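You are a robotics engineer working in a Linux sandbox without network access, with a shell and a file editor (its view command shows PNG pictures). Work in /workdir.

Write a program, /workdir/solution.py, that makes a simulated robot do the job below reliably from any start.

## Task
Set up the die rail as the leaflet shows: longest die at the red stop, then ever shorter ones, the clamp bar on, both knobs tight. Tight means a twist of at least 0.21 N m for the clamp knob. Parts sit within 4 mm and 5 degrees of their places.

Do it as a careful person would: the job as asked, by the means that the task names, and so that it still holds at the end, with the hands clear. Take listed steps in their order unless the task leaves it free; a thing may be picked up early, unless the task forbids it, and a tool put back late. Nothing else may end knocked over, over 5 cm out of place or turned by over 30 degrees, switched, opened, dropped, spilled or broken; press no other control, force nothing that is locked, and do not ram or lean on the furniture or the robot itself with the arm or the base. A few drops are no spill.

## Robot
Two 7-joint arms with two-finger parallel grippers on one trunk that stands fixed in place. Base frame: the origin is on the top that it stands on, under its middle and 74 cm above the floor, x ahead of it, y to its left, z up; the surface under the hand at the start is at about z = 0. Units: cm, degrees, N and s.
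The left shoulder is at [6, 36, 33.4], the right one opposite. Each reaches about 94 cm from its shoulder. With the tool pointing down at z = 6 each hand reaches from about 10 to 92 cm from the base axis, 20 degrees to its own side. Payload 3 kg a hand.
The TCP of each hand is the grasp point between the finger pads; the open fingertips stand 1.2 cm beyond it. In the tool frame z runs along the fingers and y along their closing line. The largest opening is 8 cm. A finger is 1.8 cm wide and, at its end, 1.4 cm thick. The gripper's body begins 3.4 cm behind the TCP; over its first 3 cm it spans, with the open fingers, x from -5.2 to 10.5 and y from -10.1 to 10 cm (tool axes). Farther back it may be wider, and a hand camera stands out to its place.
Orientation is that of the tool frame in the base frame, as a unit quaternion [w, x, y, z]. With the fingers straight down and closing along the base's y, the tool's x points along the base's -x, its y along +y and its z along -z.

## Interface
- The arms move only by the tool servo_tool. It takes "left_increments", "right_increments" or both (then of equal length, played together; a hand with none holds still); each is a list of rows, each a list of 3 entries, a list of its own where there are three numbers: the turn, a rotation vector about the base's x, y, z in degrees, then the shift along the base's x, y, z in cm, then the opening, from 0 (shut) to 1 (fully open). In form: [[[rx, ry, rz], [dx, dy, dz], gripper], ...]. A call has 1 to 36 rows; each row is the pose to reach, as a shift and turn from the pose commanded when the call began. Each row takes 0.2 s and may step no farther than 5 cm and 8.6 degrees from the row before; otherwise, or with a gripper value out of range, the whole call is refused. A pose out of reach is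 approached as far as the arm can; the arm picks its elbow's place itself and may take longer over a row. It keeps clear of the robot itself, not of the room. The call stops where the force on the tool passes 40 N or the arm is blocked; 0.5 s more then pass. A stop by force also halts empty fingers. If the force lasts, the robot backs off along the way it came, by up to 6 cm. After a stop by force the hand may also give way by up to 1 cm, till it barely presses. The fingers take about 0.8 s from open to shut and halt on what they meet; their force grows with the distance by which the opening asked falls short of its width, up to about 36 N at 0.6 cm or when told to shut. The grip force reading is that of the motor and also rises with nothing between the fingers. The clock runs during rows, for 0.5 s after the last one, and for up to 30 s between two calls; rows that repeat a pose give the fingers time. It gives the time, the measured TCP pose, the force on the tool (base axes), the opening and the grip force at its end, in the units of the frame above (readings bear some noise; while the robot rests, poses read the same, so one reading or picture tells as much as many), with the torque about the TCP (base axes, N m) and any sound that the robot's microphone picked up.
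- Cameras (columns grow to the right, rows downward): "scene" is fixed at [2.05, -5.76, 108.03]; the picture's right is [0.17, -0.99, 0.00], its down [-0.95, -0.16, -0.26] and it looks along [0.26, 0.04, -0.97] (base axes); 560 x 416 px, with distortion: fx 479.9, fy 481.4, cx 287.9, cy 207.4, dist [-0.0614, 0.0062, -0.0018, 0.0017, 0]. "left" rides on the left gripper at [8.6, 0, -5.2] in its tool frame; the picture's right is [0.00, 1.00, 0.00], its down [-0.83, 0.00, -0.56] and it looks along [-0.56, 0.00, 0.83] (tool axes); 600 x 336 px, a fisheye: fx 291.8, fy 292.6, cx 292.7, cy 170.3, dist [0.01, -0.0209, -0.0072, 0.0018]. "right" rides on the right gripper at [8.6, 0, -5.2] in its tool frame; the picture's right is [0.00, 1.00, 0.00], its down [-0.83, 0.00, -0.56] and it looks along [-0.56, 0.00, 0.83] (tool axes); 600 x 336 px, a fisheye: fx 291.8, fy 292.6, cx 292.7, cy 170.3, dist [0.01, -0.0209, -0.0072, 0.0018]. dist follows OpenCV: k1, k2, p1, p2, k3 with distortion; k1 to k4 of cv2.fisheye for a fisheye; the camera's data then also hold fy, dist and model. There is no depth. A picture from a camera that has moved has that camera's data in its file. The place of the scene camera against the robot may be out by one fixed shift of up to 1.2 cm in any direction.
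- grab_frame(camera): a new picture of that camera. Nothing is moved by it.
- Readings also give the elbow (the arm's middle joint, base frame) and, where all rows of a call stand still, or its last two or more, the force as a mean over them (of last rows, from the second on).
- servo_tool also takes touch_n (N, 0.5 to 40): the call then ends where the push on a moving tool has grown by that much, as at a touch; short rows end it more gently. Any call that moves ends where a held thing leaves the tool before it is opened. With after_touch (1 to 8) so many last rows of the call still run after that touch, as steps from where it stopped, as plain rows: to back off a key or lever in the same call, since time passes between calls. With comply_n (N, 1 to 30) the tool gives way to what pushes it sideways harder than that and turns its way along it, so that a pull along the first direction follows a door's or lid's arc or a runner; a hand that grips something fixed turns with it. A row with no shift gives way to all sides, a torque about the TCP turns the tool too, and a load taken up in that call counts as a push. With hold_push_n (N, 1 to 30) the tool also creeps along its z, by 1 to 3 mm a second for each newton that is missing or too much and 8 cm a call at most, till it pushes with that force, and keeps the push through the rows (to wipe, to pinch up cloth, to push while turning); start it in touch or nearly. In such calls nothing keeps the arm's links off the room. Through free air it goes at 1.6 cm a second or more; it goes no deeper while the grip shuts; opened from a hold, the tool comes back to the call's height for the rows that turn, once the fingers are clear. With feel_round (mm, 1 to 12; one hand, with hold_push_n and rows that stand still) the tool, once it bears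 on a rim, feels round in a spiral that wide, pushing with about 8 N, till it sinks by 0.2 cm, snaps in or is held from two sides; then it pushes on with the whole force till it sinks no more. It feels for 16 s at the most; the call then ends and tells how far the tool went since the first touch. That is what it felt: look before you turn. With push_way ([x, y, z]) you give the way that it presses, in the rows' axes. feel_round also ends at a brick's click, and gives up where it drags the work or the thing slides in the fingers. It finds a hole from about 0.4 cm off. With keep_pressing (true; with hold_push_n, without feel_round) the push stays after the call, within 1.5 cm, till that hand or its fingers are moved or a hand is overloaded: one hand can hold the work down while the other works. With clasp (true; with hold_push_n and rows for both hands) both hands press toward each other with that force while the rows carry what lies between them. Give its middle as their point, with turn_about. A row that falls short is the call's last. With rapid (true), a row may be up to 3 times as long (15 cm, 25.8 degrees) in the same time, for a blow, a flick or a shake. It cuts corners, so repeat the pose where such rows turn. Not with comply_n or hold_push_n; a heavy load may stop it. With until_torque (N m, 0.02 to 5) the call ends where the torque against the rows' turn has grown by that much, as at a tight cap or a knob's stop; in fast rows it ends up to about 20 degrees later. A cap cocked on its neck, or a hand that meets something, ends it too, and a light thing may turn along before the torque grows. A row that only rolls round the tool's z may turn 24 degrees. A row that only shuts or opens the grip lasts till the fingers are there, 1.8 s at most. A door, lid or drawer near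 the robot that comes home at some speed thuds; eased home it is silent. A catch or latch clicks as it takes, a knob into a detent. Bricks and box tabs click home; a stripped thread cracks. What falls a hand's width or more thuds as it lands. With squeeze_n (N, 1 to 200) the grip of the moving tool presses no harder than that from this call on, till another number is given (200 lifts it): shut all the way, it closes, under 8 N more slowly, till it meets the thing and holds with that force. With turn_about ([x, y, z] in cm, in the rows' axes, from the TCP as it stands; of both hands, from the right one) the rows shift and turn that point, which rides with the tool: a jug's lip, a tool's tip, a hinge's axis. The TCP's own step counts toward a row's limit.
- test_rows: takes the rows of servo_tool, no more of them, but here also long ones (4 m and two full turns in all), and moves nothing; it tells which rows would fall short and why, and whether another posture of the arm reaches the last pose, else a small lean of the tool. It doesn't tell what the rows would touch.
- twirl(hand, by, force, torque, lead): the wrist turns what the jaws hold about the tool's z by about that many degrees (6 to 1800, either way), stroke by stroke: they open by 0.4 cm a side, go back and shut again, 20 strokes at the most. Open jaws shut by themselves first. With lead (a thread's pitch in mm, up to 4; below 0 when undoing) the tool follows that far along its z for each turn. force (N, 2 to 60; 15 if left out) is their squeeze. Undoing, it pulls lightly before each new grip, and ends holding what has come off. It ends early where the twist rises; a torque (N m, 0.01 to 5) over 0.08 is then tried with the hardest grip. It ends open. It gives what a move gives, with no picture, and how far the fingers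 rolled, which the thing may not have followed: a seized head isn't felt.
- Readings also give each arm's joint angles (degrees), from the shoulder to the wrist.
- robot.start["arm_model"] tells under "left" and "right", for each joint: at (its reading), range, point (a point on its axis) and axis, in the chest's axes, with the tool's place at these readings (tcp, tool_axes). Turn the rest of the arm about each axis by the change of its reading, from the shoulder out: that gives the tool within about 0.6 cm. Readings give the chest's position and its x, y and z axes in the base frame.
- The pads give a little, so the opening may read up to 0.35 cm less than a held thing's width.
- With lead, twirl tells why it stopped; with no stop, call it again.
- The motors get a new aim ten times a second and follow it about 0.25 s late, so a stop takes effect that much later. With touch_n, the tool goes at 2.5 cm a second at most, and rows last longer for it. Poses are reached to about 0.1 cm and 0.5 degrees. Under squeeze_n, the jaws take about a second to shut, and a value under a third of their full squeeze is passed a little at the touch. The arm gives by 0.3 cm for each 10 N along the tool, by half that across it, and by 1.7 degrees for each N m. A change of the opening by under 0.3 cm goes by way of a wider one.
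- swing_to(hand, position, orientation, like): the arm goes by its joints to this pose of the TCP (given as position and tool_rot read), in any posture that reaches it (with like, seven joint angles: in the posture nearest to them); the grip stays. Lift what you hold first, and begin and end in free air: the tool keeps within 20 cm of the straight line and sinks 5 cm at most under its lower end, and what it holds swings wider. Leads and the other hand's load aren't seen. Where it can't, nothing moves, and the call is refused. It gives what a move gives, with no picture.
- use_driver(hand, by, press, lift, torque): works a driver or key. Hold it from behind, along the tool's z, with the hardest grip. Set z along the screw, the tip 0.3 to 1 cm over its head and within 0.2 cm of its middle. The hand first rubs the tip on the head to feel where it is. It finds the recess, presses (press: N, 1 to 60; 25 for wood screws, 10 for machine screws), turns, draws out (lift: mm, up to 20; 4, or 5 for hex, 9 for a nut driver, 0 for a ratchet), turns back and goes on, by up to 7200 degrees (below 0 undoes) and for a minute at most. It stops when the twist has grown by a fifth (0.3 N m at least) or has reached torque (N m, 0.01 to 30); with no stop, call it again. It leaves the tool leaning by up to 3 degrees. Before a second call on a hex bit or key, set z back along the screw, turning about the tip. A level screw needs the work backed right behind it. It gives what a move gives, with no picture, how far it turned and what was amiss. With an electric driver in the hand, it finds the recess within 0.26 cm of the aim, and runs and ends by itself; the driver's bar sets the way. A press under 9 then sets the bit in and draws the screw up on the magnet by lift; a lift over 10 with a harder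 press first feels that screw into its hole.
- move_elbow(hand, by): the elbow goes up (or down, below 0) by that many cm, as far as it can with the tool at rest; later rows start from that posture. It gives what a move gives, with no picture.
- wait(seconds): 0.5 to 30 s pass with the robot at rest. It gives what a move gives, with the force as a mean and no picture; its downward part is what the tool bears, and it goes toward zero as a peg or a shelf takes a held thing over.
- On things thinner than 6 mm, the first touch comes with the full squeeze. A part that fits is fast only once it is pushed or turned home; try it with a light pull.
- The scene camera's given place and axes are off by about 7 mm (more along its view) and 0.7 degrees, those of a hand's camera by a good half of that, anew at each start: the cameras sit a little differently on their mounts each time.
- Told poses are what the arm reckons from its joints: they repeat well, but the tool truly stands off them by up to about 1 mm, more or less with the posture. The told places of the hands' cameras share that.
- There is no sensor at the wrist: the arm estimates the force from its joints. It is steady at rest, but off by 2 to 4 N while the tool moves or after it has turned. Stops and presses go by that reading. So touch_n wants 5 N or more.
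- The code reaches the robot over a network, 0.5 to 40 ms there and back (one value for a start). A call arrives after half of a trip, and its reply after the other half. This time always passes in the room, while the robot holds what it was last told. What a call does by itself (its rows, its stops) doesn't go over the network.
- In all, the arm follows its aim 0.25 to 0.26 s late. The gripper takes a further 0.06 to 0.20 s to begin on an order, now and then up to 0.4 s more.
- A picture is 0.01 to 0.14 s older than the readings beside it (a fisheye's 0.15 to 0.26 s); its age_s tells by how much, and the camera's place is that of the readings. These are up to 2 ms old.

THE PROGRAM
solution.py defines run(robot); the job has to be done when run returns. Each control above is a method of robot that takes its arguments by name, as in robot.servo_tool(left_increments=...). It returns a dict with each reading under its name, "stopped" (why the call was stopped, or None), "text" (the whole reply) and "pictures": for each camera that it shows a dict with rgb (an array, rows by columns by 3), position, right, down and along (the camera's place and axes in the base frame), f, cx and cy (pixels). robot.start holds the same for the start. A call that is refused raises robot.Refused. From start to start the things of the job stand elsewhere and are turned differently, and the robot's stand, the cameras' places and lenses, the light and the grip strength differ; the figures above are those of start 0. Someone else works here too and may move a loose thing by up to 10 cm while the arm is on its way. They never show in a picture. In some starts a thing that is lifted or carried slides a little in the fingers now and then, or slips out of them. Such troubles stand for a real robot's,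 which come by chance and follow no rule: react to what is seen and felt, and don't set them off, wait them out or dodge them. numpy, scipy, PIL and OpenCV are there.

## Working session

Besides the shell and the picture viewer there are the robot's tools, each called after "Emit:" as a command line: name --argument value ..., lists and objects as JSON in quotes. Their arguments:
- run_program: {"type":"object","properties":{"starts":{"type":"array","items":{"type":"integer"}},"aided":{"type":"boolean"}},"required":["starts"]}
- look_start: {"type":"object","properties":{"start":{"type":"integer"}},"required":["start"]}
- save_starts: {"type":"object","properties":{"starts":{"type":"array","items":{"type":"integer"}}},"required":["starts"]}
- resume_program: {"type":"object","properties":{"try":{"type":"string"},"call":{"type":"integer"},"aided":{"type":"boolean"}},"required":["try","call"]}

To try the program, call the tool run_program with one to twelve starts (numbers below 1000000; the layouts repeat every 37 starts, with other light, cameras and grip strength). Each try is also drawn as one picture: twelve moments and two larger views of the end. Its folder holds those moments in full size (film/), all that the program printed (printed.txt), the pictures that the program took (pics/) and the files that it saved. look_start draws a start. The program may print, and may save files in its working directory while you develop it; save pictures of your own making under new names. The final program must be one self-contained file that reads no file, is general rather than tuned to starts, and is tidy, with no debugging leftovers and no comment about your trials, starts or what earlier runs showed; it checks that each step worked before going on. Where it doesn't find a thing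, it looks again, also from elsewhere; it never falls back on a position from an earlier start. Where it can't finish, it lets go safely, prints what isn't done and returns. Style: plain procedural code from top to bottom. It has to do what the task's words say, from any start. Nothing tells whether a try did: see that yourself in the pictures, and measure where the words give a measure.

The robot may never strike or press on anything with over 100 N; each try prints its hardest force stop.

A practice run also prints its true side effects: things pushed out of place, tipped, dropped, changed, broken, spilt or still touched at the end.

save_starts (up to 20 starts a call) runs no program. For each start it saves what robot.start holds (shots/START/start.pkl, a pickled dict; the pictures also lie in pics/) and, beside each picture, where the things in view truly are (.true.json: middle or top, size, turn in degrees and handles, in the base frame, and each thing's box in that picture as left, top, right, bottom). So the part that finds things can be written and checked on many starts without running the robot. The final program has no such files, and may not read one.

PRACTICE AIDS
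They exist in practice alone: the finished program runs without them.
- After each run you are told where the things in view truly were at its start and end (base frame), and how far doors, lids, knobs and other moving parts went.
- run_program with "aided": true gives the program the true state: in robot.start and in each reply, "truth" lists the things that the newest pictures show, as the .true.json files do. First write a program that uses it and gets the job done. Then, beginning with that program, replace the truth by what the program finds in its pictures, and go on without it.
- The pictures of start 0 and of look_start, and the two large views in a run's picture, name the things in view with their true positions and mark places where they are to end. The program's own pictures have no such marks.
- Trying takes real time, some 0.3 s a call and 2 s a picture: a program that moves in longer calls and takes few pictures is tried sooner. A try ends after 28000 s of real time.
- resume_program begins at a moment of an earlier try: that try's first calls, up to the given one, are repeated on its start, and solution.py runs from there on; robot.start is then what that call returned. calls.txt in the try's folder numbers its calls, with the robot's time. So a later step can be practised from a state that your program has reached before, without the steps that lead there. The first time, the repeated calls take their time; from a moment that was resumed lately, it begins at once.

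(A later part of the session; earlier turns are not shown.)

Emit:
run_program --starts '[37,39,50,71,42,44]' --aided true

```text
start 37: the program ran to its end; ended at 1446 s after 727 calls; force stops 1, the hardest at 40 N; side effects: none; picture: runs/025_start37/film.png
truly, at the start (base frame, cm): seventy millimetre die middle [23.1, 32.1, 2.6], turned 118.0 degrees; fifty millimetre die middle [18.6, -34.5, 2.6], turned -110.0 degrees; forty millimetre die middle [26.9, 19.9, 2.6], turned 116.0 degrees; thirty millimetre die middle [27.3, -43.4, 2.6], turned -31.0 degrees; twenty five millimetre die middle [26.3, -21.9, 1.3], turned 157.0 degrees; twenty millimetre die middle [21.2, 44.7, 1.0], turned 1.0 degrees; fifteen millimetre die middle [48.7, -36.1, 2.6], turned -167.0 degrees; clamp bar middle [15.1, -2.4, 0.5], turned 83.0 degrees; clamp knob middle [45.0, 7.1, 1.2], turned -91.0 degrees; clamp knob middle [46.1, -11.9, 1.2], turned 72.0 degrees; die leaflet middle [61.3, 5.6, 13.3], turned -94.0 degrees; die holder middle [35.0, -33.5, 1.1], turned -90.0 degrees; die holder middle [35.0, 33.5, 1.1], turned -90.0 degrees
truly, at the end (base frame, cm): seventy millimetre die middle [34.0, 9.1, 4.4], turned -90.0 degrees; fifty millimetre die middle [34.0, 3.1, 4.4], turned 90.0 degrees; forty millimetre die middle [34.0, -1.4, 4.4], turned 90.0 degrees; thirty millimetre die middle [34.0, -4.9, 4.4], turned 90.0 degrees; twenty five millimetre die middle [34.0, -7.6, 4.4], turned -90.0 degrees; twenty millimetre die middle [34.0, -9.9, 4.4], turned -90.0 degrees; fifteen millimetre die middle [34.0, -11.7, 4.4], turned -91.0 degrees; clamp bar middle [31.5, 0.1, 4.3], turned -90.0 degrees; clamp knob middle [31.6, 16.5, 6.0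], turned -44.0 degrees; clamp knob middle [31.6, -16.5, 6.0], turned 53.0 degrees
259 Trying again: the fingers missed the 40 mm die.
593 Trying again: the 20 mm die has turned in the fingers.
1155 Trying again: the knob is not tight yet.
1446 The die rail is set up.

start 39: the program ran to its end; ended at 1479 s after 751 calls; force stops 0; side effects: none; picture: runs/025_start39/film.png
truly, at the start (base frame, cm): seventy millimetre die middle [32.3, 39.0, 3.6], turned -82.0 degrees; fifty millimetre die middle [42.9, -25.8, 1.3], turned -30.0 degrees; forty millimetre die middle [39.3, 20.4, 2.6], turned 56.0 degrees; thirty millimetre die middle [40.9, -36.8, 2.6], turned -4.0 degrees; twenty five millimetre die middle [28.5, -22.8, 2.6], turned -166.0 degrees; twenty millimetre die middle [44.8, 42.7, 2.6], turned -55.0 degrees; fifteen millimetre die middle [24.7, -35.0, 2.6], turned 44.0 degrees; clamp bar middle [23.2, -4.7, 0.5], turned -91.0 degrees; clamp knob middle [46.1, 2.7, 1.2], turned -138.0 degrees; clamp knob middle [41.7, -15.9, 1.2], turned -124.0 degrees; die leaflet middle [64.4, -4.8, 13.3], turned -82.0 degrees; die holder middle [32.5, 38.0, 1.1], turned -82.0 degrees; die holder middle [35.0, -33.5, 1.1], turned -90.0 degrees
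truly, at the end (base frame, cm): seventy millimetre die middle [34.0, 9.1, 4.4], turned -90.0 degrees; fifty millimetre die middle [34.0, 3.1, 4.4], turned 90.0 degrees; forty millimetre die middle [34.0, -1.4, 4.4], turned -90.0 degrees; thirty millimetre die middle [34.0, -4.9, 4.4], turned 90.0 degrees; twenty five millimetre die middle [34.0, -7.6, 4.4], turned -90.0 degrees; twenty millimetre die middle [34.0, -9.9, 4.4], turned -90.0 degrees; fifteen millimetre die middle [34.0, -11.7, 4.4], turned 90.0 degrees; clamp bar middle [31.5, 0.0, 4.3], turned -90.0 degrees; clamp knob middle [31.6, 16.5, 6.0], turned 118.0 degrees; clamp knob middle [31.6, -16.5, 6.0], turned 73.0 degrees
391 Trying again: the 20 mm die has slipped.
535 Trying again: the 20 mm die has slipped.
645 Trying again: the 20 mm die has slipped.
1479 The die rail is set up.

start 50: the program ran to its end; ended at 1309 s after 594 calls; force stops 0; side effects: none; picture: runs/025_start50/film.png
truly, at the start (base frame, cm): seventy millimetre die middle [33.1, 44.5, 1.3], turned 58.0 degrees; fifty millimetre die middle [15.2, -11.9, 2.6], turned -28.0 degrees; forty millimetre die middle [42.5, 33.0, 3.6], turned -85.0 degrees; thirty millimetre die middle [22.2, -24.4, 2.6], turned 109.0 degrees; twenty five millimetre die middle [22.4, -8.6, 2.6], turned -173.0 degrees; twenty millimetre die middle [29.3, 53.5, 2.6], turned -147.0 degrees; fifteen millimetre die middle [28.4, -15.7, 2.6], turned 9.0 degrees; clamp bar middle [17.9, 17.6, 0.5], turned 88.0 degrees; clamp knob middle [40.6, 19.1, 1.2], turned 153.0 degrees; clamp knob middle [48.5, -1.0, 1.2], turned -50.0 degrees; die leaflet middle [67.5, 7.2, 13.3], turned -93.0 degrees; die holder middle [41.8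, 40.5, 1.1], turned -85.0 degrees; die holder middle [35.0, -23.5, 1.1], turned -90.0 degrees
truly, at the end (base frame, cm): seventy millimetre die middle [34.0, 19.1, 4.4], turned -90.0 degrees; fifty millimetre die middle [34.0, 13.1, 4.4], turned -90.0 degrees; forty millimetre die middle [34.0, 8.6, 4.4], turned -90.0 degrees; thirty millimetre die middle [34.0, 5.1, 4.4], turned -90.0 degrees; twenty five millimetre die middle [34.0, 2.4, 4.4], turned -90.0 degrees; twenty millimetre die middle [34.0, 0.1, 4.4], turned 90.0 degrees; fifteen millimetre die middle [34.0, -1.6, 4.4], turned 90.0 degrees; clamp bar middle [31.6, 9.9, 4.3], turned 90.0 degrees; clamp knob middle [31.6, 26.5, 6.0], turned 17.0 degrees; clamp knob middle [31.6, -6.5, 6.0], turned -1.0 degrees
150 Trying again: the 70 mm die has slipped.
1166 Trying again: the knob is not tight yet.
1308 The die rail is set up.

start 71: the program ran to its end; ended at 1200 s after 568 calls; force stops 1, the hardest at 40 N; side effects: none; picture: runs/025_start71/film.png
truly, at the start (base frame, cm): seventy millimetre die middle [19.8, 24.1, 2.6], turned -140.0 degrees; fifty millimetre die middle [35.0, -31.0, 3.6], turned -90.0 degrees; forty millimetre die middle [30.5, 21.4, 2.6], turned -154.0 degrees; thirty millimetre die middle [38.7, -49.2, 2.6], turned -160.0 degrees; twenty five millimetre die middle [24.3, -20.6, 2.6], turned 91.0 degrees; twenty millimetre die middle [29.7, 50.6, 1.0], turned -26.0 degrees; fifteen millimetre die middle [25.6, -29.9, 2.6], turned 84.0 degrees; clamp bar middle [14.1, -6.6, 0.5], turned 82.0 degrees; clamp knob middle [41.1, 1.7, 1.2], turned 40.0 degrees; clamp knob middle [42.8, -6.5, 1.2], turned -11.0 degrees; die leaflet middle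 [58.8, -4.3, 13.3], turned -88.0 degrees; die holder middle [35.0, -33.5, 1.1], turned -90.0 degrees; die holder middle [35.0, 33.5, 1.1], turned -90.0 degrees
truly, at the end (base frame, cm): seventy millimetre die middle [34.0, 9.1, 4.4], turned 90.0 degrees; fifty millimetre die middle [34.0, 3.1, 4.4], turned -90.0 degrees; forty millimetre die middle [34.0, -1.4, 4.4], turned 90.0 degrees; thirty millimetre die middle [34.0, -4.9, 4.4], turned -90.0 degrees; twenty five millimetre die middle [34.0, -7.6, 4.4], turned -90.0 degrees; twenty millimetre die middle [34.0, -9.9, 4.4], turned -90.0 degrees; fifteen millimetre die middle [34.0, -11.7, 4.4], turned -90.0 degrees; clamp bar middle [31.6, 0.0, 4.3], turned 90.0 degrees; clamp knob middle [31.6, 16.5, 6.0], turned 117.0 degrees; clamp knob middle [31.6, -16.5, 6.0], turned 129.0 degrees
294 Trying again: the fingers missed the 30 mm die.
1200 The die rail is set up.

start 42: the program ran to its end; ended at 1164 s after 570 calls; force stops 0; side effects: none; picture: runs/025_start42/film.png
truly, at the start (base frame, cm): seventy millimetre die middle [15.2, 8.1, 2.6], turned -98.0 degrees; fifty millimetre die middle [42.6, -53.2, 3.6], turned -61.0 degrees; forty millimetre die middle [28.1, 7.8, 2.6], turned 145.0 degrees; thirty millimetre die middle [24.2, -64.6, 2.6], turned -66.0 degrees; twenty five millimetre die middle [39.7, -38.6, 2.6], turned -51.0 degrees; twenty millimetre die middle [21.9, 26.9, 2.6], turned 4.0 degrees; fifteen millimetre die middle [19.2, -53.1, 2.6], turned 148.0 degrees; clamp bar middle [23.5, -18.4, 0.5], turned -82.0 degrees; clamp knob middle [41.1, -16.4, 1.2], turned 66.0 degrees; clamp knob middle [41.6, -25.0, 1.2], turned 11.0 degrees; die leaflet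 middle [66.1, -12.4, 13.3], turned -95.0 degrees; die holder middle [43.8, -55.4, 1.1], turned -61.0 degrees; die holder middle [35.0, 13.5, 1.1], turned -90.0 degrees
truly, at the end (base frame, cm): seventy millimetre die middle [34.0, -10.9, 4.4], turned -90.0 degrees; fifty millimetre die middle [34.0, -16.9, 4.4], turned 90.0 degrees; forty millimetre die middle [34.0, -21.4, 4.4], turned -90.0 degrees; thirty millimetre die middle [34.0, -24.9, 4.4], turned 90.0 degrees; twenty five millimetre die middle [34.0, -27.6, 4.4], turned -90.0 degrees; twenty millimetre die middle [34.0, -29.9, 4.4], turned 90.0 degrees; fifteen millimetre die middle [34.0, -31.6, 4.4], turned 90.0 degrees; clamp bar middle [31.6, -20.0, 4.3], turned -90.0 degrees; clamp knob middle [31.6, -3.5, 6.0], turned 168.0 degrees; clamp knob middle [31.6, -36.5, 6.0], turned -180.0 degrees
364 Trying again: the 20 mm die has turned in the fingers.
656 Trying again: the fingers missed the knob.
1164 The die rail is set up.

start 44: the program ran to its end; ended at 1574 s after 746 calls; force stops 0; side effects: none; picture: runs/025_start44/film.png
truly, at the start (base frame, cm): seventy millimetre die middle [26.1, 36.4, 2.6], turned -82.0 degrees; fifty millimetre die middle [15.3, -18.7, 2.6], turned -1.0 degrees; forty millimetre die middle [47.8, 31.7, 2.6], turned 71.0 degrees; thirty millimetre die middle [22.9, -49.9, 2.6], turned 103.0 degrees; twenty five millimetre die middle [19.8, -13.2, 2.6], turned 133.0 degrees; twenty millimetre die middle [41.9, 44.4, 2.6], turned -58.0 degrees; fifteen millimetre die middle [29.7, -39.3, 2.6], turned -75.0 degrees; clamp bar middle [19.5, 9.5, 0.5], turned 87.0 degrees; clamp knob middle [46.4, 5.2, 1.2], turned 19.0 degrees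; clamp knob middle [43.1, -4.2, 1.2], turned -4.0 degrees; die holder middle [35.0, 33.5, 1.1], turned -90.0 degrees; die leaflet middle [63.8, 2.0, 13.3], turned -96.0 degrees; die holder middle [35.0, -33.5, 1.1], turned -90.0 degrees
truly, at the end (base frame, cm): seventy millimetre die middle [34.0, 9.1, 4.4], turned 90.0 degrees; fifty millimetre die middle [34.0, 3.1, 4.4], turned -90.0 degrees; forty millimetre die middle [34.0, -1.4, 4.4], turned -90.0 degrees; thirty millimetre die middle [34.0, -4.9, 4.4], turned -90.0 degrees; twenty five millimetre die middle [34.0, -7.6, 4.4], turned 90.0 degrees; twenty millimetre die middle [34.0, -9.9, 4.4], turned -90.0 degrees; fifteen millimetre die middle [34.0, -11.7, 4.4], turned -90.0 degrees; clamp bar middle [31.6, 0.0, 4.3], turned -90.0 degrees; clamp knob middle [31.6, 16.5, 6.0], turned -31.0 degrees; clamp knob middle [31.6, -16.5, 6.0], turned 115.0 degrees
481 Trying again: the 15 mm die does not go into the slot.
616 Trying again: the 15 mm die does not go into the slot.
1131 Trying again: the knob is not tight yet.
1245 Trying again: the knob is not tight yet.
1574 The die rail is set up.
```

```bash
cd /workdir/runs; for s in 37 39 50 71 42 44; do tail -1 025_start$s/log.txt; grep -c '!!' 025_start$s/log.txt; done; for s in 37 71; do echo == $s; grep -n -i -B4 -A3 'passed\|too hard\|over 40\|40 N\|blocked' 025_start$s/log.txt | cut -c1-250 | head -30; done; for s in 37 50 44; do echo == $s; grep -B12 'not tight' 025_start$s/log.txt | grep -v "servo_tool\|wait"| cut -c1-330; done
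```

```text
real 1709 cpu 95 robot 1445.7
0
real 1654 cpu 106 robot 1479.4
0
real 1442 cpu 73 robot 1308.5
1
real 1375 cpu 76 robot 1200.3
0
real 1360 cpu 67 robot 1164.0
0
real 1942 cpu 69 robot 1573.7
0
== 37
562-rail s93 rail moved [ 0.03 -0.01  0.  ] [0. 0. 0.] merit 0.92 at [32.94  0.09  2.8 ] -0.2
563-MISS right [ 0.04 -0.21 -0.  ] [-0.04 -0.03 -0.  ]
564-   . servo_tool 876.4  l [31.62, 16.25, 7.31] F[-0.3, -12.8, -2.0] M[-0.13, 0.19, 0.02] w3.0 J[15, 4, 22, 162, -30, 27, -24] r [31.51, -16.11, 7.28] F[-0.8, 13.2, -0.5] M[0.02, -0.61, -0.19] w3.0 J[-54, -19, 108, 164, 62, 21, -95] 
565-   . servo_tool 878.0 {'touch_n': 10} l [31.62, 16.25, 6.84] F[-0.5, -2.1, -1.2] M[0.11, -0.34, 0.02] w3.0 J[15, 5, 22, 161, -32, 27, -22] r [31.54, -16.13, 6.78] F[0.5, -1.0, 0.0] M[0.06, 0.23, 0.3] w3.0 J[-57, -20, 111, 163, 63, 21, -96] stoppe
566:   . servo_tool 881.3 {'touch_n': 10} l [31.53, 16.19, 5.06] F[-0.4, 0.4, 1.1] M[-0.22, 0.31, 0.11] w3.0 J[16, 10, 20, 160, -38, 25, -17] r [31.52, -16.21, 5.0] F[-1.6, 0.1, 1.4] M[0.2, -0.25, -0.11] w3.0 J[-66, -23, 121, 161, 72, 21, -103] stopp
567:   . servo_tool 882.4 {'touch_n': 10} l [31.54, 16.19, 5.06] F[-0.2, -0.1, 0.9] M[-0.05, 0.45, -0.12] w3.0 J[16, 10, 20, 160, -38, 25, -17] r [31.52, -16.21, 5.0] F[-0.6, -0.2, 0.2] M[0.07, -0.31, 0.08] w3.0 J[-66, -23, 121, 161, 72, 21, -103] st
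568:   . servo_tool 884.0  l [31.54, 16.19, 5.05] F[-0.8, 0.7, -0.2] M[-0.07, 0.02, -0.11] w3.98 J[16, 10, 20, 160, -38, 25, -17] r [31.52, -16.21, 4.99] F[0.4, 0.0, -0.1] M[0.06, 0.09, 0.01] w3.98 J[-66, -23, 121, 161, 72, 21, -103]  stops so far: 1
569:   . servo_tool 885.3  l [31.49, 16.21, 12.39] F[-0.1, 0.5, -1.0] M[-0.06, -0.08, -0.17] w3.98 J[17, -8, 25, 163, -13, 35, -37] r [31.52, -16.18, 12.21] F[0.1, 1.6, -1.8] M[-0.42, 0.01, -0.09] w3.98 J[-25, -28, 77, 166, 55, 34, -90]  stops so far
570-rail s94 rail moved [0.01 0.05 0.  ] [ 0.  0. -0.] merit 0.76 at [32.92  0.14  2.8 ] -0.2
571-seated s94 bar moved [ 0.01  0.06 -0.02] [ 0.  0. -0.] merit 0.8 at [31.63  0.21  4.28] -0.2 | err [ 0.13  0.11 -0.02] -90.0 0
572-rail s95 rail moved [0.01 0.   0.  ] [0. 0. 0.] merit 0.97 at [32.93  0.1   2.8 ] -0.2
573-seated s95 bar moved [-0.03  0.09 -0.07] [0. 0. 0.] merit 0.86 at [31.6   0.19  4.23] -0.2 | err [ 0.1   0.09 -0.07] -90.0 0
574-PLAN knob right w 3.1 open 5.7 at [0. 0. 2.] lean 0 0 costs 0.4 0.8 goal
575:   . swing_to 889.9  l [49.07, 27.77, 35.32] F[0.0, -1.2, -1.4] M[0.11, 0.02, -0.09] w3.98 J[3, -18, 11, 134, -7, 68, -26]  stops so far: 1, the hardest at 40 N
576:   . swing_to 891.4  l [42.62, 45.84, 61.6] F[-0.1, 0.7, -2.7] M[0.1, 0.02, -0.02] w3.98 J[-14, -28, -1, 105, 0, 100, -15]  stops so far: 1, the hardest at 40 N
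577:   . servo_tool 892.7  r [31.54, -16.17, 12.2] F[-0.3, 1.5, -2.1] M[-0.3, -0.14, 0.14] w5.69 J[-25, -28, 77, 166, 55, 34, -90]  stops so far: 1, the hardest at 40 N
578:   . swing_to 894.5  r [35.67, 1.81, 20.69] F[-0.3, 0.3, -5.1] M[-0.23, -0.18, -0.05] w5.69 J[11, -3, 39, 143, 26, 36, -125]  stops so far: 1, the hardest at 40 N
579:   . swing_to 896.1  r [45.01, 7.05, 13.05] F[-1.0, 0.4, -3.8] M[-0.4, -0.15, 0.12] w5.69 J[40, 22, 8, 121, -5, 37, -159]  stops so far: 1, the hardest at 40 N
580-locate s96 knob moved [0.   0.11 0.  ] [0. 0. 0.] merit 0.85 at [45.03  7.19  1.2 ] 0.0 | err [0.03 0.09 0.  ] -91.0 0
581:   . servo_tool 898.3  r [45.03, 7.21, 8.49] F[0.3, 0.9, -2.8] M[-0.45, -0.12, -0.02] w5.69 J[40, 28, 7, 120, -6, 32, -158]  stops so far: 1, the hardest at 40 N
582:   . servo_tool 901.6 {'touch_n': 9} r [45.07, 7.18, 2.11] F[0.1, -0.2, 0.9] M[0.28, 0.01, 0.3] w5.69 J[42, 37, 5, 118, -7, 26, -157]  stops so far: 1, the hardest at 40 N
583:   . servo_tool 903.0  r [45.07, 7.17, 2.1] F[0.3, -0.3, 0.8] M[0.28, 0.05, 0.33] w3.0 J[42, 37, 5, 118, -7, 26, -157]  stops so far: 1, the hardest at 40 N
584:   . servo_tool 904.3  r [45.03, 7.17, 3.6] F[-1.0, -0.7, -0.8] M[0.42, 0.03, -0.04] w3.0 J[42, 35, 6, 118, -7, 27, -157]  stops so far: 1, the hardest at 40 N
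585:   . servo_tool 905.8  r [45.05, 7.19, 13.15] F[0.0, 0.4, -2.1] M[0.1, -0.08, -0.14] w3.0 J[39, 23, 9, 120, -6, 37, -158]  stops so far: 1, the hardest at 40 N
586:   . swing_to 907.3  r [31.66, 16.64, 13.05] F[0.7, -0.8, 1.1] M[0.24, 0.18, 0.03] w3.0 J[29, 28, 35, 119, -25, 40, -189]  stops so far: 1, the hardest at 40 N
587-hold s97 knob moved [0.02 0.02 0.02] [-0.  -0.2 -0. ] merit [0.89 0.9 ] at [31.73 16.61 12.13] 59.7 | err [-0.07  0.11  0.03] -31.0 0
588-rail s97 rail moved [-0.12 -0.03  0.  ] [0. 0. 0.] merit 1.0 at [32.79  0.07  2.8 ] -0.2
589:   . servo_tool 910.8 {'touch_n': 10} r [31.45, 16.52, 9.21] F[0.2, 0.3, 0.5] M[0.01, 0.02, -0.01] w3.0 J[31, 32, 32, 119, -29, 36, -186]  stops so far: 1, the hardest at 40 N
590-hold s98 knob moved [ 0.    0.04 -0.01] [-0.  -0.1 -0. ] merit [0.91 0.91] at [31.52 16.53  8.31] 59.8 | err [0.02 0.13 0.01] -31.0 1
591-rail s98 rail moved [-0.11 -0.02  0.  ] [0. 0. 0.] merit 0.99 at [32.81  0.07  2.8 ] -0.2
== 71
410-   . swing_to 652.8  l [13.94, -6.66, 13.28] F[1.2, -0.2, 2.1] M[0.06, 0.4, -0.08] w0.0 J[-8, 34, 81, 146, -55, 43, -70] 
411-locate s70 bar moved [0.05 0.07 0.  ] [ 0.   0.  -0.2] merit 0.94 at [14.07 -6.65  0.5 ] 171.8 | err [-0.03 -0.05  0.  ] 82.0 0
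412-   . servo_tool 656.0  l [14.11, -6.73, 8.64] F[-0.6, 0.8, 0.5] M[-0.1, 0.19, 0.04] w0.0 J[3, 36, 68, 144, -62, 38, -66] 
413-   . servo_tool 659.3 {'touch_n': 9} l [14.02, -6.73, 2.23] F[-0.5, -1.5, 3.4] M[0.07, -0.06, 0.11] w0.0 J[14, 43, 54, 140, -74, 34, -59] 
414:   . servo_tool 663.1 {'hold_push_n': 7} l [15.65, -10.14, 2.27] F[-0.9, 0.0, 0.5] M[0.22, -0.1, 0.11] w0.0 J[16, 46, 53, 134, -71, 38, -62] stopped in row 17 (left hand): the force on the tool passed  stops so far: 1, the hardest at 40 N
415:   . servo_tool 664.6  l [15.59, -10.08, 12.13] F[1.1, -0.4, -0.7] M[0.07, 0.04, -0.12] w0.0 J[2, 36, 72, 139, -54, 43, -72]  stops so far: 1, the hardest at 40 N
416-PLAN bar left w 3.0 open 5.6 at [0.  0.1 1.5] lean 10 10 costs 3.5 1.1 goal
417:   . servo_tool 666.9  l [15.59, -10.08, 12.13] F[0.8, -0.5, -0.7] M[0.1, 0.0, -0.11] w5.55 J[2, 36, 72, 139, -54, 43, -72]  stops so far: 1, the hardest at 40 N
418:   . swing_to 668.0  l [15.59, -10.07, 18.09] F[0.5, 0.2, -2.6] M[0.1, -0.01, -0.21] w5.55 J[-10, 35, 87, 139, -48, 50, -76]  stops so far: 1, the hardest at 40 N
419:   . swing_to 670.1  l [42.5, 2.56, 20.19] F[0.2, -0.1, -0.9] M[0.17, -0.03, -0.01] w5.55 J[7, 10, 41, 127, -27, 61, -31]  stops so far: 1, the hardest at 40 N
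420:   . swing_to 671.5  l [15.6, -10.22, 12.56] F[1.1, 3.2, -0.4] M[0.06, -0.02, -0.03] w5.55 J[30, 18, 48, 135, -25, 45, -1]  stops so far: 1, the hardest at 40 N
421-locate s71 bar moved [-0.03  0.27  0.  ] [ 0.   0.  -0.4] merit 0.97 at [15.62 -9.87  0.5 ] 171.4 | err [0.02 0.03 0.  ] 82.0 0
422:   . servo_tool 673.8  l [15.54, -9.85, 7.95] F[0.5, 1.6, -0.9] M[0.04, -0.03, 0.15] w5.55 J[34, 25, 42, 135, -33, 40, 4]  stops so far: 1, the hardest at 40 N
423:   . servo_tool 677.2 {'touch_n': 9} l [15.67, -9.99, 1.6] F[0.9, -0.8, 1.3] M[0.1, 0.06, -0.04] w5.55 J[41, 34, 34, 132, -42, 36, 10]  stops so far: 1, the hardest at 40 N
424:   . servo_tool 678.5  l [15.68, -9.99, 1.61] F[1.2, -0.9, 1.9] M[0.02, 0.08, -0.09] w2.98 J[41, 35, 34, 132, -42, 36, 10]  stops so far: 1, the hardest at 40 N
425:   . servo_tool 680.0  l [15.72, -9.99, 3.07] F[-0.2, -0.3, -3.7] M[0.11, 0.05, -0.23] w2.98 J[39, 32, 36, 132, -40, 37, 9]  stops so far: 1, the hardest at 40 N
426:   . servo_tool 681.6  l [15.69, -9.94, 12.61] F[0.0, -0.8, -4.3] M[-0.03, 0.04, -0.23] w2.98 J[30, 18, 48, 136, -24, 44, -2]  stops so far: 1, the hardest at 40 N
427:   . swing_to 683.5  l [33.9, -0.08, 12.55] F[-0.7, -2.6, -3.1] M[0.27, -0.18, -0.19] w2.98 J[47, 10, 6, 140, -11, 39, -28]  stops so far: 1, the hardest at 40 N
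428-hold s72 bar moved [-0.02  0.12  0.09] [-0.1 -0.3  0. ] merit [0.97 0.95] at [ 3.401e+01 -1.000e-02  1.134e+01] 179.7 | err [ 0.11 -0.01 -0.06] 90.0 0
429:   . servo_tool 685.8  l [33.82, -0.14, 12.75] F[1.0, -0.7, -3.4] M[0.12, -0.09, -0.18] w2.98 J[47, 9, 6, 140, -11, 40, -27]  stops so far: 1, the hardest at 40 N
430:   . servo_tool 688.0 {'touch_n': 10} l [33.85, -0.2, 9.68] F[-1.3, 0.5, -1.2] M[-0.14, 0.07, 0.06] w2.98 J[47, 14, 6, 140, -13, 36, -26]  stops so far: 1, the hardest at 40 N
431:   . servo_tool 690.5 {'touch_n': 7} l [33.83, -0.13, 8.58] F[0.5, -0.7, -2.2] M[0.04, 0.0, 0.19] w2.98 J[47, 15, 6, 140, -14, 34, -25] stopped in row 10 (left hand): TOUCH stops so far: 1, the hardest at 40 N
432:   . servo_tool 691.8 {'touch_n': 7} l [33.79, -0.16, 8.58] F[-1.1, 0.3, -2.3] M[0.18, -0.2, -0.16] w2.98 J[47, 15, 6, 140, -14, 34, -25] stopped in row 4 (left hand): TOUCH  stops so far: 1, the hardest at 40 N
433:   . servo_tool 693.0  l [33.8, -0.16, 8.58] F[-0.5, -0.5, -0.8] M[0.13, -0.15, -0.17] w3.97 J[47, 15, 6, 140, -14, 34, -25]  stops so far: 1, the hardest at 40 N
434:   . servo_tool 694.5  l [33.82, -0.15, 11.59] F[0.8, -0.1, -3.6] M[-0.05, -0.03, -0.3] w3.97 J[47, 11, 7, 140, -12, 38, -27]  stops so far: 1, the hardest at 40 N
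435:   . servo_tool 695.5  l [33.8, -0.13, 12.39] F[-1.6, -0.9, -3.0] M[0.1, -0.2, -0.27] w3.97 J[47, 10, 7, 140, -12, 39, -27]  stops so far: 1, the hardest at 40 N
436:   . servo_tool 696.8  l [33.8, -0.13, 12.38] F[-1.7, -0.9, -2.8] M[0.12, -0.26, -0.27] w5.98 J[47, 10, 7, 140, -12, 39, -27] r [42.57, -45.81, 61.64] F[0.1, 2.5, -0.1] M[-0.36, 0.15, -0.03] w5.98 J[-14, -28, 0, 105, 0, 100, -15]  stops so far: 1
437:   . swing_to 698.8  l [33.96, 16.23, 14.35] F[0.6, -0.7, -1.5] M[0.13, -0.04, -0.08] w5.98 J[7, -10, 34, 160, -9, 38, -43]  stops so far: 1, the hardest at 40 N
438:   . swing_to 700.7  r [46.08, -17.79, 39.01] F[-0.4, 0.1, -1.9] M[-0.09, 0.14, -0.24] w5.98 J[-18, -29, 35, 134, 25, 69, -52]  stops so far: 1, the hardest at 40 N
439:   . swing_to 702.5  r [33.85, -16.38, 14.15] F[-0.3, 1.5, -2.4] M[-0.15, -0.11, -0.31] w5.98 J[-26, -28, 72, 163, 50, 37, -89]  stops so far: 1, the hardest at 40 N
== 37
locate s102 knob moved [ 0.25 -0.16  0.  ] [0. 0. 0.] merit 0.92 at [ 31.81 -16.56   6.65] -0.2 | err [ 0.21 -0.06 -0.05] -169.0 0
   . twirl 1051.8 {'by': 1000, 'force': 15, 'torque': 0.3, 'lead': 1.25} l [31.6, -16.5, 7.13] F[1.2, 1.3, 0.7] M[-0.15, 0.09, -0.08] w4.64 J[31, 36, 33, 117, -33, 36, -76] None stops so far: 1, the hardest at 40 N fingers rolled: 1000.0
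   . twirl 1125.3 {'by': 1000, 'force': 15, 'torque': 0.3, 'lead': 1.25} l [31.6, -16.49, 6.88] F[-1.1, 0.7, -0.7] M[-0.07, -0.16, -0.21] w4.6 J[34, 35, 29, 118, -30, 35, -48] the twist at the wrist rose to the torque asked for stops so far: 1, the hardest at 40 N fingers rolled: 911.0
   . twirl 1137.8 {'by': 120, 'force': 40, 'torque': 0.45, 'lead': 1.25} l [31.6, -16.5, 6.87] F[1.2, 0.8, -0.9] M[0.02, 0.08, -0.1] w4.6 J[33, 35, 31, 118, -32, 35, -55] the twist at the wrist rose to the torque asked for stops so far: 1, the hardest at 40 N fingers rolled: 1.0
   . twirl 1150.1 {'by': 120, 'force': 40, 'torque': 0.45, 'lead': 1.25} l [31.63, -16.48, 6.85] F[1.9, -0.4, 0.7] M[0.04, 0.15, -0.17] w4.52 J[32, 36, 31, 118, -32, 35, -56] the twist at the wrist rose to the torque asked for stops so far: 1, the hardest at 40 N fingers rolled: 1.0
rail s103 rail moved [-0.08 -0.05  0.  ] [ 0.  0. -0.] merit 0.51 at [32.83  0.05  2.8 ] -0.2
seated s103 knob moved [ 0.06 -0.32  0.  ] [0. 0. 0.] merit 0.86 at [ 31.54 -16.76   6.  ] -0.2 | err [-0.06 -0.26  0.  ] 61.0 0
>>> 1155.0 Trying again: the knob is not tight yet.
== 50
locate s83 knob moved [0.22 0.38 0.  ] [0. 0. 0.] merit 0.92 at [31.7  26.81  6.65] -119.7 | err [ 0.1   0.31 -0.05] 158.0 0
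   . twirl 1062.8 {'by': 1000, 'force': 15, 'torque': 0.3, 'lead': 1.25} r [31.65, 26.5, 7.29] F[1.5, -2.3, -3.6] M[0.05, 0.19, -0.08] w4.77 J[62, 42, 7, 96, -8, 42, 53] None fingers rolled: 1000.0
   . twirl 1136.7 {'by': 1000, 'force': 15, 'torque': 0.3, 'lead': 1.25} r [31.63, 26.54, 7.14] F[1.8, -0.2, -2.9] M[-0.02, 0.32, -0.07] w4.8 J[54, 44, 15, 96, -17, 43, 20] the twist at the wrist rose to the torque asked for fingers rolled: 910.0
   . twirl 1148.9 {'by': 120, 'force': 40, 'torque': 0.45, 'lead': 1.25} r [31.58, 26.47, 7.09] F[1.5, -0.7, -5.1] M[-0.08, 0.18, -0.06] w4.5 J[55, 43, 14, 96, -16, 42, 25] the twist at the wrist rose to the torque asked for fingers rolled: 1.0
   . twirl 1161.2 {'by': 120, 'force': 40, 'torque': 0.45, 'lead': 1.25} r [31.6, 26.5, 7.08] F[0.7, -0.7, -2.2] M[-0.09, 0.08, -0.05] w4.5 J[55, 43, 14, 96, -15, 42, 26] the twist at the wrist rose to the torque asked for fingers rolled: 1.0
rail s84 rail moved [-0.01  0.06  0.  ] [0. 0. 0.] merit 0.65 at [32.87 10.01  2.8 ] 0.3
seated s84 knob moved [ 0.17 -0.14  0.22] [0. 0. 0.] merit 0.95 at [31.64 26.36  6.22] 0.3 | err [ 0.04 -0.14  0.22] 28.0 0
>>> 1166.2 Trying again: the knob is not tight yet.
== 44
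locate s99 knob moved [-0.23  0.01  0.  ] [0. 0. 0.] merit 0.93 at [ 31.51 -16.56   6.65] 120.5 | err [-0.09 -0.06 -0.05] -112.0 0
   . twirl 985.7 {'by': 1000, 'force': 15, 'torque': 0.3, 'lead': 1.25} l [31.63, -16.53, 7.19] F[-0.2, -0.8, -1.3] M[0.01, 0.13, -0.19] w4.79 J[24, 39, 40, 117, -42, 39, -129] None fingers rolled: 1000.0
   . twirl 1058.5 {'by': 1000, 'force': 15, 'torque': 0.3, 'lead': 1.25} l [31.59, -16.54, 7.07] F[-1.3, -0.1, -1.3] M[-0.02, -0.22, 0.12] w4.82 J[21, 41, 43, 117, -44, 40, -121] the twist at the wrist rose to the torque asked for fingers rolled: 936.0
   . twirl 1084.6 {'by': 120, 'force': 40, 'torque': 0.45, 'lead': 1.25} l [31.6, -16.59, 7.08] F[-0.1, -0.2, 0.5] M[-0.14, -0.04, 0.03] w4.62 J[13, 47, 52, 115, -54, 45, -181] None fingers rolled: 120.0
   . twirl 1126.0 {'by': 120, 'force': 40, 'torque': 0.45, 'lead': 1.25} l [31.55, -16.51, 7.08] F[-1.5, 0.4, -2.2] M[-0.18, -0.16, 0.01] w4.85 J[20, 41, 44, 117, -45, 40, -127] None fingers rolled: 120.0
rail s100 rail moved [-0.09  0.1   0.  ] [ 0.  0. -0.] merit 0.66 at [32.8   0.04  2.8 ] 0.5
seated s100 knob moved [-0.06 -0.09  0.06] [ 0.  0. -0.] merit 0.9 at [ 31.59 -16.56   6.06] 0.5 | err [-0.01 -0.06  0.06] 116.0 0
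>>> 1130.6 Trying again: the knob is not tight yet.
--
   . swing_to 1181.1  l [31.72, -16.6, 13.05] F[-0.5, 0.3, 3.3] M[-0.14, -0.17, -0.1] w4.22 J[62, 23, 2, 120, -2, 37, 66] 
locate s111 knob moved [-0.24  0.06  0.  ] [0. 0. 0.] merit 0.85 at [ 31.5  -16.51   6.  ] 0.5 | err [-0.1  -0.01  0.  ] 116.0 0
   . twirl 1220.0 {'by': 1000, 'force': 15, 'torque': 0.3, 'lead': 1.25} l [31.64, -16.5, 7.13] F[2.1, 1.0, -4.3] M[0.05, 0.17, 0.04] w4.62 J[35, 34, 28, 118, -29, 35, -50] the twist at the wrist rose to the torque asked for fingers rolled: 308.0
   . twirl 1232.1 {'by': 120, 'force': 40, 'torque': 0.45, 'lead': 1.25} l [31.64, -16.49, 7.1] F[-0.1, 1.4, -4.4] M[0.18, 0.14, -0.01] w4.55 J[35, 34, 29, 118, -29, 35, -51] the twist at the wrist rose to the torque asked for fingers rolled: 1.0
   . twirl 1240.5 {'by': 120, 'force': 40, 'torque': 0.45, 'lead': 1.25} l [31.53, -16.5, 7.2] F[0.6, 0.4, -2.2] M[0.12, -0.01, -0.02] w4.59 J[16, 44, 49, 116, -50, 44, -159] None fingers rolled: 120.0
rail s112 rail moved [-0.23  0.12  0.  ] [ 0.  0. -0.] merit 0.92 at [32.65  0.06  2.8 ] 0.5
seated s112 knob moved [ 0.01 -0.01 -0.06] [0. 0. 0.] merit 0.85 at [ 31.52 -16.47   5.94] 0.5 | err [-0.08  0.03 -0.06] 115.0 0
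>>> 1244.9 Trying again: the knob is not tight yet.
```

```bash
cd /workdir/runs && sed -n '548,567p' 025_start37/log.txt | cut -c1-420 | sed 's/M\[[^]]*\] //g'; echo; sed -n '404,410p' 025_start71/log.txt | cut -c1-200; grep -n "passed\|hardest" 025_start71/calls.txt 025_start37/calls.txt | head -4 | cut -c1-400; grep -n "^ *[0-9]*.*66[23]\.[0-9]" 025_start71/calls.txt | cut -c1-300
```

```text
MISS left [-0.1   0.31 -0.  ] [-0.07  0.2  -0.01]
hold s91 bar moved [-0.   -0.02  0.02] [-0. -0.  0.] merit [0.71] at [31.66  0.25  6.7 ] -0.2 | err [-0.04  0.05 -0.1 ] -90.0 0
rail s91 rail moved [-0.   -0.03  0.  ] [0. 0. 0.] merit 0.91 at [32.91  0.07  2.8 ] -0.2
MISS right [-0.05 -0.18  0.03] [-0.02 -0.02  0.02]
   . servo_tool 867.1  l [31.67, 16.25, 7.34] F[0.0, -16.6, 0.9] w3.0 J[15, 4, 22, 162, -30, 27, -24] r [31.54, -16.09, 7.2] F[-1.1, 17.4, -1.2] w3.0 J[-54, -20, 108, 164, 62, 21, -96] 
   . servo_tool 868.6 {'touch_n': 10} l [31.61, 16.27, 6.87] F[0.1, -0.2, -2.3] w3.0 J[15, 5, 22, 161, -32, 26, -23] r [31.54, -16.07, 6.82] F[0.2, 0.4, -2.2] w3.0 J[-57, -20, 111, 163, 64, 21, -97] stopped in row 5 (right hand): TOUCH
   . servo_tool 869.6 {'touch_n': 10} l [31.62, 16.27, 6.86] F[-0.6, -1.4, 1.1] w3.0 J[15, 5, 22, 161, -32, 26, -23] r [31.55, -16.08, 6.82] F[-0.2, 0.6, -1.6] w3.0 J[-57, -20, 111, 163, 64, 21, -97] stopped in row 3 (right hand): TOUCH
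   . servo_tool 870.8  l [31.6, 16.3, 7.51] F[0.9, -4.5, -0.7] w3.0 J[15, 3, 23, 162, -29, 27, -25] r [31.56, -16.07, 7.49] F[-0.5, 3.6, -2.0] w3.0 J[-52, -19, 106, 164, 61, 21, -94] 
   . servo_tool 871.7 {'touch_n': 10} l [31.3, 16.32, 7.62] F[-0.1, -6.2, -1.5] w3.0 J[15, 3, 23, 162, -29, 27, -25] r [31.14, -16.02, 7.57] F[0.8, 6.8, -1.1] w3.0 J[-50, -19, 104, 164, 60, 21, -94] 
   . servo_tool 873.0  l [31.56, 16.29, 7.59] F[1.0, -7.7, -2.7] w3.0 J[15, 3, 23, 162, -29, 28, -24] r [31.49, -16.06, 7.51] F[-1.4, 8.8, -1.2] w3.0 J[-52, -19, 106, 164, 61, 21, -94] 
hold s92 bar moved [0.   0.11 0.  ] [-0. -0. -0.] merit [0.82] at [31.63  0.08  6.81] -0.2 | err [ 0.13 -0.12  0.01] -90.0 0
rail s92 rail moved [0.02 0.05 0.  ] [ 0.  0. -0.] merit 0.43 at [32.93  0.14  2.8 ] -0.2
MISS left [ 0.01  0.07 -0.02] [-0.1   0.04  0.  ]
hold s93 bar moved [-0.03 -0.06 -0.  ] [ 0. -0.  0.] merit [0.72] at [31.6   0.31  6.8 ] -0.2 | err [0.1  0.11 0.  ] -90.0 0
rail s93 rail moved [ 0.03 -0.01  0.  ] [0. 0. 0.] merit 0.92 at [32.94  0.09  2.8 ] -0.2
MISS right [ 0.04 -0.21 -0.  ] [-0.04 -0.03 -0.  ]
   . servo_tool 876.4  l [31.62, 16.25, 7.31] F[-0.3, -12.8, -2.0] w3.0 J[15, 4, 22, 162, -30, 27, -24] r [31.51, -16.11, 7.28] F[-0.8, 13.2, -0.5] w3.0 J[-54, -19, 108, 164, 62, 21, -95] 
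   . servo_tool 878.0 {'touch_n': 10} l [31.62, 16.25, 6.84] F[-0.5, -2.1, -1.2] w3.0 J[15, 5, 22, 161, -32, 27, -22] r [31.54, -16.13, 6.78] F[0.5, -1.0, 0.0] w3.0 J[-57, -20, 111, 163, 63, 21, -96] stopped in row 5 (right hand): TOUCH
   . servo_tool 881.3 {'touch_n': 10} l [31.53, 16.19, 5.06] F[-0.4, 0.4, 1.1] w3.0 J[16, 10, 20, 160, -38, 25, -17] r [31.52, -16.21, 5.0] F[-1.6, 0.1, 1.4] w3.0 J[-66, -23, 121, 161, 72, 21, -103] stopped in row 15 (left hand): the force on the tool passed  stops so far: 1, the hardest at 40 N
   . servo_tool 882.4 {'touch_n': 10} l [31.54, 16.19, 5.06] F[-0.2, -0.1, 0.9] w3.0 J[16, 10, 20, 160, -38, 25, -17] r [31.52, -16.21, 5.0] F[-0.6, -0.2, 0.2] w3.0 J[-66, -23, 121, 161, 72, 21, -103] stopped in row 3 (right hand): TOUCH stops so far: 1, the hardest at 40 N

seated s69 15 mm die moved [ 0.02 -0.08  0.08] [ 0.  0. -0.] merit 0.62 at [ 33.87 -11.65   4.48] 89.7 | err [-0.13  0.05  0.08] -90.0 0
SLIDE left [ 2.3 -5.4  0. ]
   . swing_to 645.4  r [48.87, -21.96, 38.55] F[0.9, 2.7, -1.1] M[-0.16, 0.37, 0.08] w2.6 J[12, -20, 6, 132, 2, 67, 16] 
   . swing_to 646.9  r [42.57, -45.83, 61.63] F[-1.0, 2.6, -1.4] M[-0.21, 0.13, -0.11] w2.6 J[-14, -28, 0, 105, 0, 100, -15] 
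   . servo_tool 648.3  l [42.6, 45.73, 61.62] F[0.7, 3.8, -0.4] M[-0.34, -0.09, 0.07] w0.0 J[-14, -28, 0, 105, 0, 100, -15] 
   . swing_to 650.9  l [51.21, 19.52, 26.15] F[-0.5, 2.9, 0.2] M[-0.05, 0.04, 0.04] w0.0 J[-5, 3, 34, 125, -27, 72, -43] 
   . swing_to 652.8  l [13.94, -6.66, 13.28] F[1.2, -0.2, 2.1] M[0.06, 0.4, -0.08] w0.0 J[-8, 34, 81, 146, -55, 43, -70] 
426:426 663.1 s servo_tool
```

```bash
cd /workdir/runs && grep -B42 -m1 'does not go' 025_start44/log.txt | cut -c1-200 | sed 's/M\[[^]]*\] //g; s/J\[[^]]*\] //g; s/servo_tool//; s/stopped in row//' | head -48
```

```text
   .  417.3  l [29.44, -38.74, 15.19] F[-0.1, 0.0, -2.6] w1.58 
   . swing_to 418.7  l [29.3, -38.76, 29.14] F[-0.7, -0.1, -2.7] w1.58 
   . swing_to 421.2  l [24.06, -32.66, 33.75] F[-1.3, 0.2, -2.3] w1.58 
   . swing_to 423.6  l [34.17, -12.15, 29.24] F[-0.7, 0.4, -1.1] w1.58 
   . swing_to 424.8  l [34.1, -12.16, 15.24] F[0.7, -0.3, 1.1] w1.58 
hold s44 15 mm die moved [-0.04 -0.06  0.01] [ 0.2  0.1 -0. ] merit [0.48 0.49] at [ 34.06 -11.65  13.57] -89.3 | err [-0.04 -0.15 -0.03] 91.0 0
rail s44 rail moved [-0.24 -0.07  0.  ] [ 0.  0. -0.] merit 0.93 at [32.65 -0.13  2.8 ] 0.5
   .  427.2  l [33.94, -12.82, 12.05] F[-0.9, -0.4, -0.9] w1.58 
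   .  429.4 {'touch_n': 9} l [33.88, -12.85, 9.0] F[1.8, 0.0, -0.5] w1.58 
hold s45 15 mm die moved [-0.01  0.03 -0.02] [ 0.   0.4 -0. ] merit [0.33 0.32] at [ 33.85 -12.34   7.41] -89.8 | err [-0.05 -0.14  0.01] 90.0 0
rail s45 rail moved [ 0.14 -0.06  0.  ] [ 0.  0. -0.] merit 0.36 at [33.03 -0.12  2.8 ] 0.5
   .  434.8 {'touch_n': 6} l [34.19, -12.25, 8.93] F[-2.7, -1.6, -2.2] w1.58  18 (left hand): TOUCH
   .  436.9 {'touch_n': 6} l [34.24, -12.22, 9.07] F[-0.3, -0.5, -0.6] w1.58  7 (left hand): TOUCH 
   .  438.7 {'touch_n': 6} l [34.16, -12.21, 9.03] F[1.8, -1.2, -1.1] w1.58  6 (left hand): TOUCH 
   .  439.7 {'touch_n': 12} l [34.27, -12.39, 8.99] F[-1.1, 0.7, -0.2] w1.58 
   .  442.7 {'touch_n': 7} l [34.29, -12.42, 7.18] F[0.6, -0.9, -0.3] w1.58  13 (left hand): TOUCH
   .  443.9 {'touch_n': 7} l [34.28, -12.4, 7.17] F[-0.3, 1.1, 0.4] w1.58  4 (left hand): TOUCH 
   .  445.5  l [34.26, -12.37, 15.19] F[-0.3, 0.5, -2.5] w1.58 
hold s46 15 mm die moved [-0.02  0.03  0.04] [ 0.1 -0.5 -0. ] merit [0.51 0.53] at [ 34.25 -11.88  13.55] -89.8 | err [-0.05 -0.18 -0.05] 90.0 0
rail s46 rail moved [-0.22 -0.06  0.  ] [ 0.  0. -0.] merit 0.94 at [32.67 -0.12  2.8 ] 0.5
   .  447.9  l [33.9, -12.73, 12.0] F[0.2, 0.8, -0.7] w1.58 
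   .  450.0 {'touch_n': 9} l [33.86, -12.84, 9.02] F[-0.2, -0.9, -2.7] w1.58 
hold s47 15 mm die moved [-0.   -0.02 -0.01] [ 0.1  0.2 -0. ] merit [0.35 0.33] at [ 33.8  -12.35   7.48] -89.3 | err [-0.1  -0.15 -0.02] 91.0 0
rail s47 rail moved [ 0.13 -0.04  0.  ] [0. 0. 0.] merit 0.35 at [33.02 -0.1   2.8 ] 0.5
   .  454.9 {'touch_n': 6} l [34.13, -12.24, 9.04] F[0.3, -1.3, 0.3] w1.58  15 (left hand): TOUCH
   .  456.7 {'touch_n': 6} l [34.12, -12.22, 9.09] F[-0.1, 0.1, -1.7] w1.58  6 (left hand): TOUCH 
   .  457.6 {'touch_n': 12} l [34.26, -12.4, 9.02] F[1.1, 0.2, 0.1] w1.58 
   .  460.4 {'touch_n': 7} l [34.23, -12.41, 7.16] F[-0.9, -0.7, 1.6] w1.58  11 (left hand): TOUCH
   .  461.6 {'touch_n': 7} l [34.26, -12.37, 7.16] F[-0.2, -0.1, -0.2] w1.58  3 (left hand): TOUCH 
   .  463.1  l [34.15, -12.38, 15.25] F[1.1, 0.0, -1.7] w1.58 
hold s48 15 mm die moved [-0.03 -0.01  0.02] [ 0.1 -0.7 -0. ] merit [0.53 0.53] at [ 34.13 -11.92  13.59] -89.6 | err [-0.07 -0.12 -0.11] 90.0 1
rail s48 rail moved [-0.25 -0.07  0.  ] [ 0.  0. -0.] merit 0.94 at [32.63 -0.13  2.8 ] 0.5
   .  465.5  l [33.92, -12.78, 11.98] F[0.2, -0.1, -2.1] w1.58 
   .  467.5 {'touch_n': 9} l [33.94, -12.84, 9.11] F[0.3, -1.3, -1.9] w1.58 
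hold s49 15 mm die moved [ 0.02 -0.01 -0.03] [ 0.   0.7 -0. ] merit [0.39 0.39] at [ 33.91 -12.33   7.52] -89.6 | err [-0.09 -0.13 -0.08] 90.0 0
rail s49 rail moved [ 0.16 -0.08  0.  ] [ 0.  0. -0.] merit 0.36 at [33.04 -0.14  2.8 ] 0.5
   .  472.1 {'touch_n': 6} l [34.07, -12.26, 8.98] F[-0.8, -1.1, 0.2] w1.58  14 (left hand): TOUCH
   .  474.1 {'touch_n': 6} l [34.13, -12.22, 9.02] F[0.3, -1.4, -1.5] w1.58  7 (left hand): TOUCH 
   .  475.0 {'touch_n': 12} l [34.26, -12.33, 9.02] F[-0.4, 2.1, -1.3] w1.58 
   .  477.9 {'touch_n': 7} l [34.3, -12.45, 7.2] F[0.5, -0.2, 0.3] w1.58  12 (left hand): TOUCH
   .  479.1 {'touch_n': 7} l [34.29, -12.45, 7.2] F[-1.2, 0.1, -0.3] w1.58  3 (left hand): TOUCH 
   .  480.6  l [34.24, -12.37, 15.18] F[-0.3, 0.3, -0.9] w1.58 
>>> 480.6 Trying again: the 15 mm die does not go into the slot.
```

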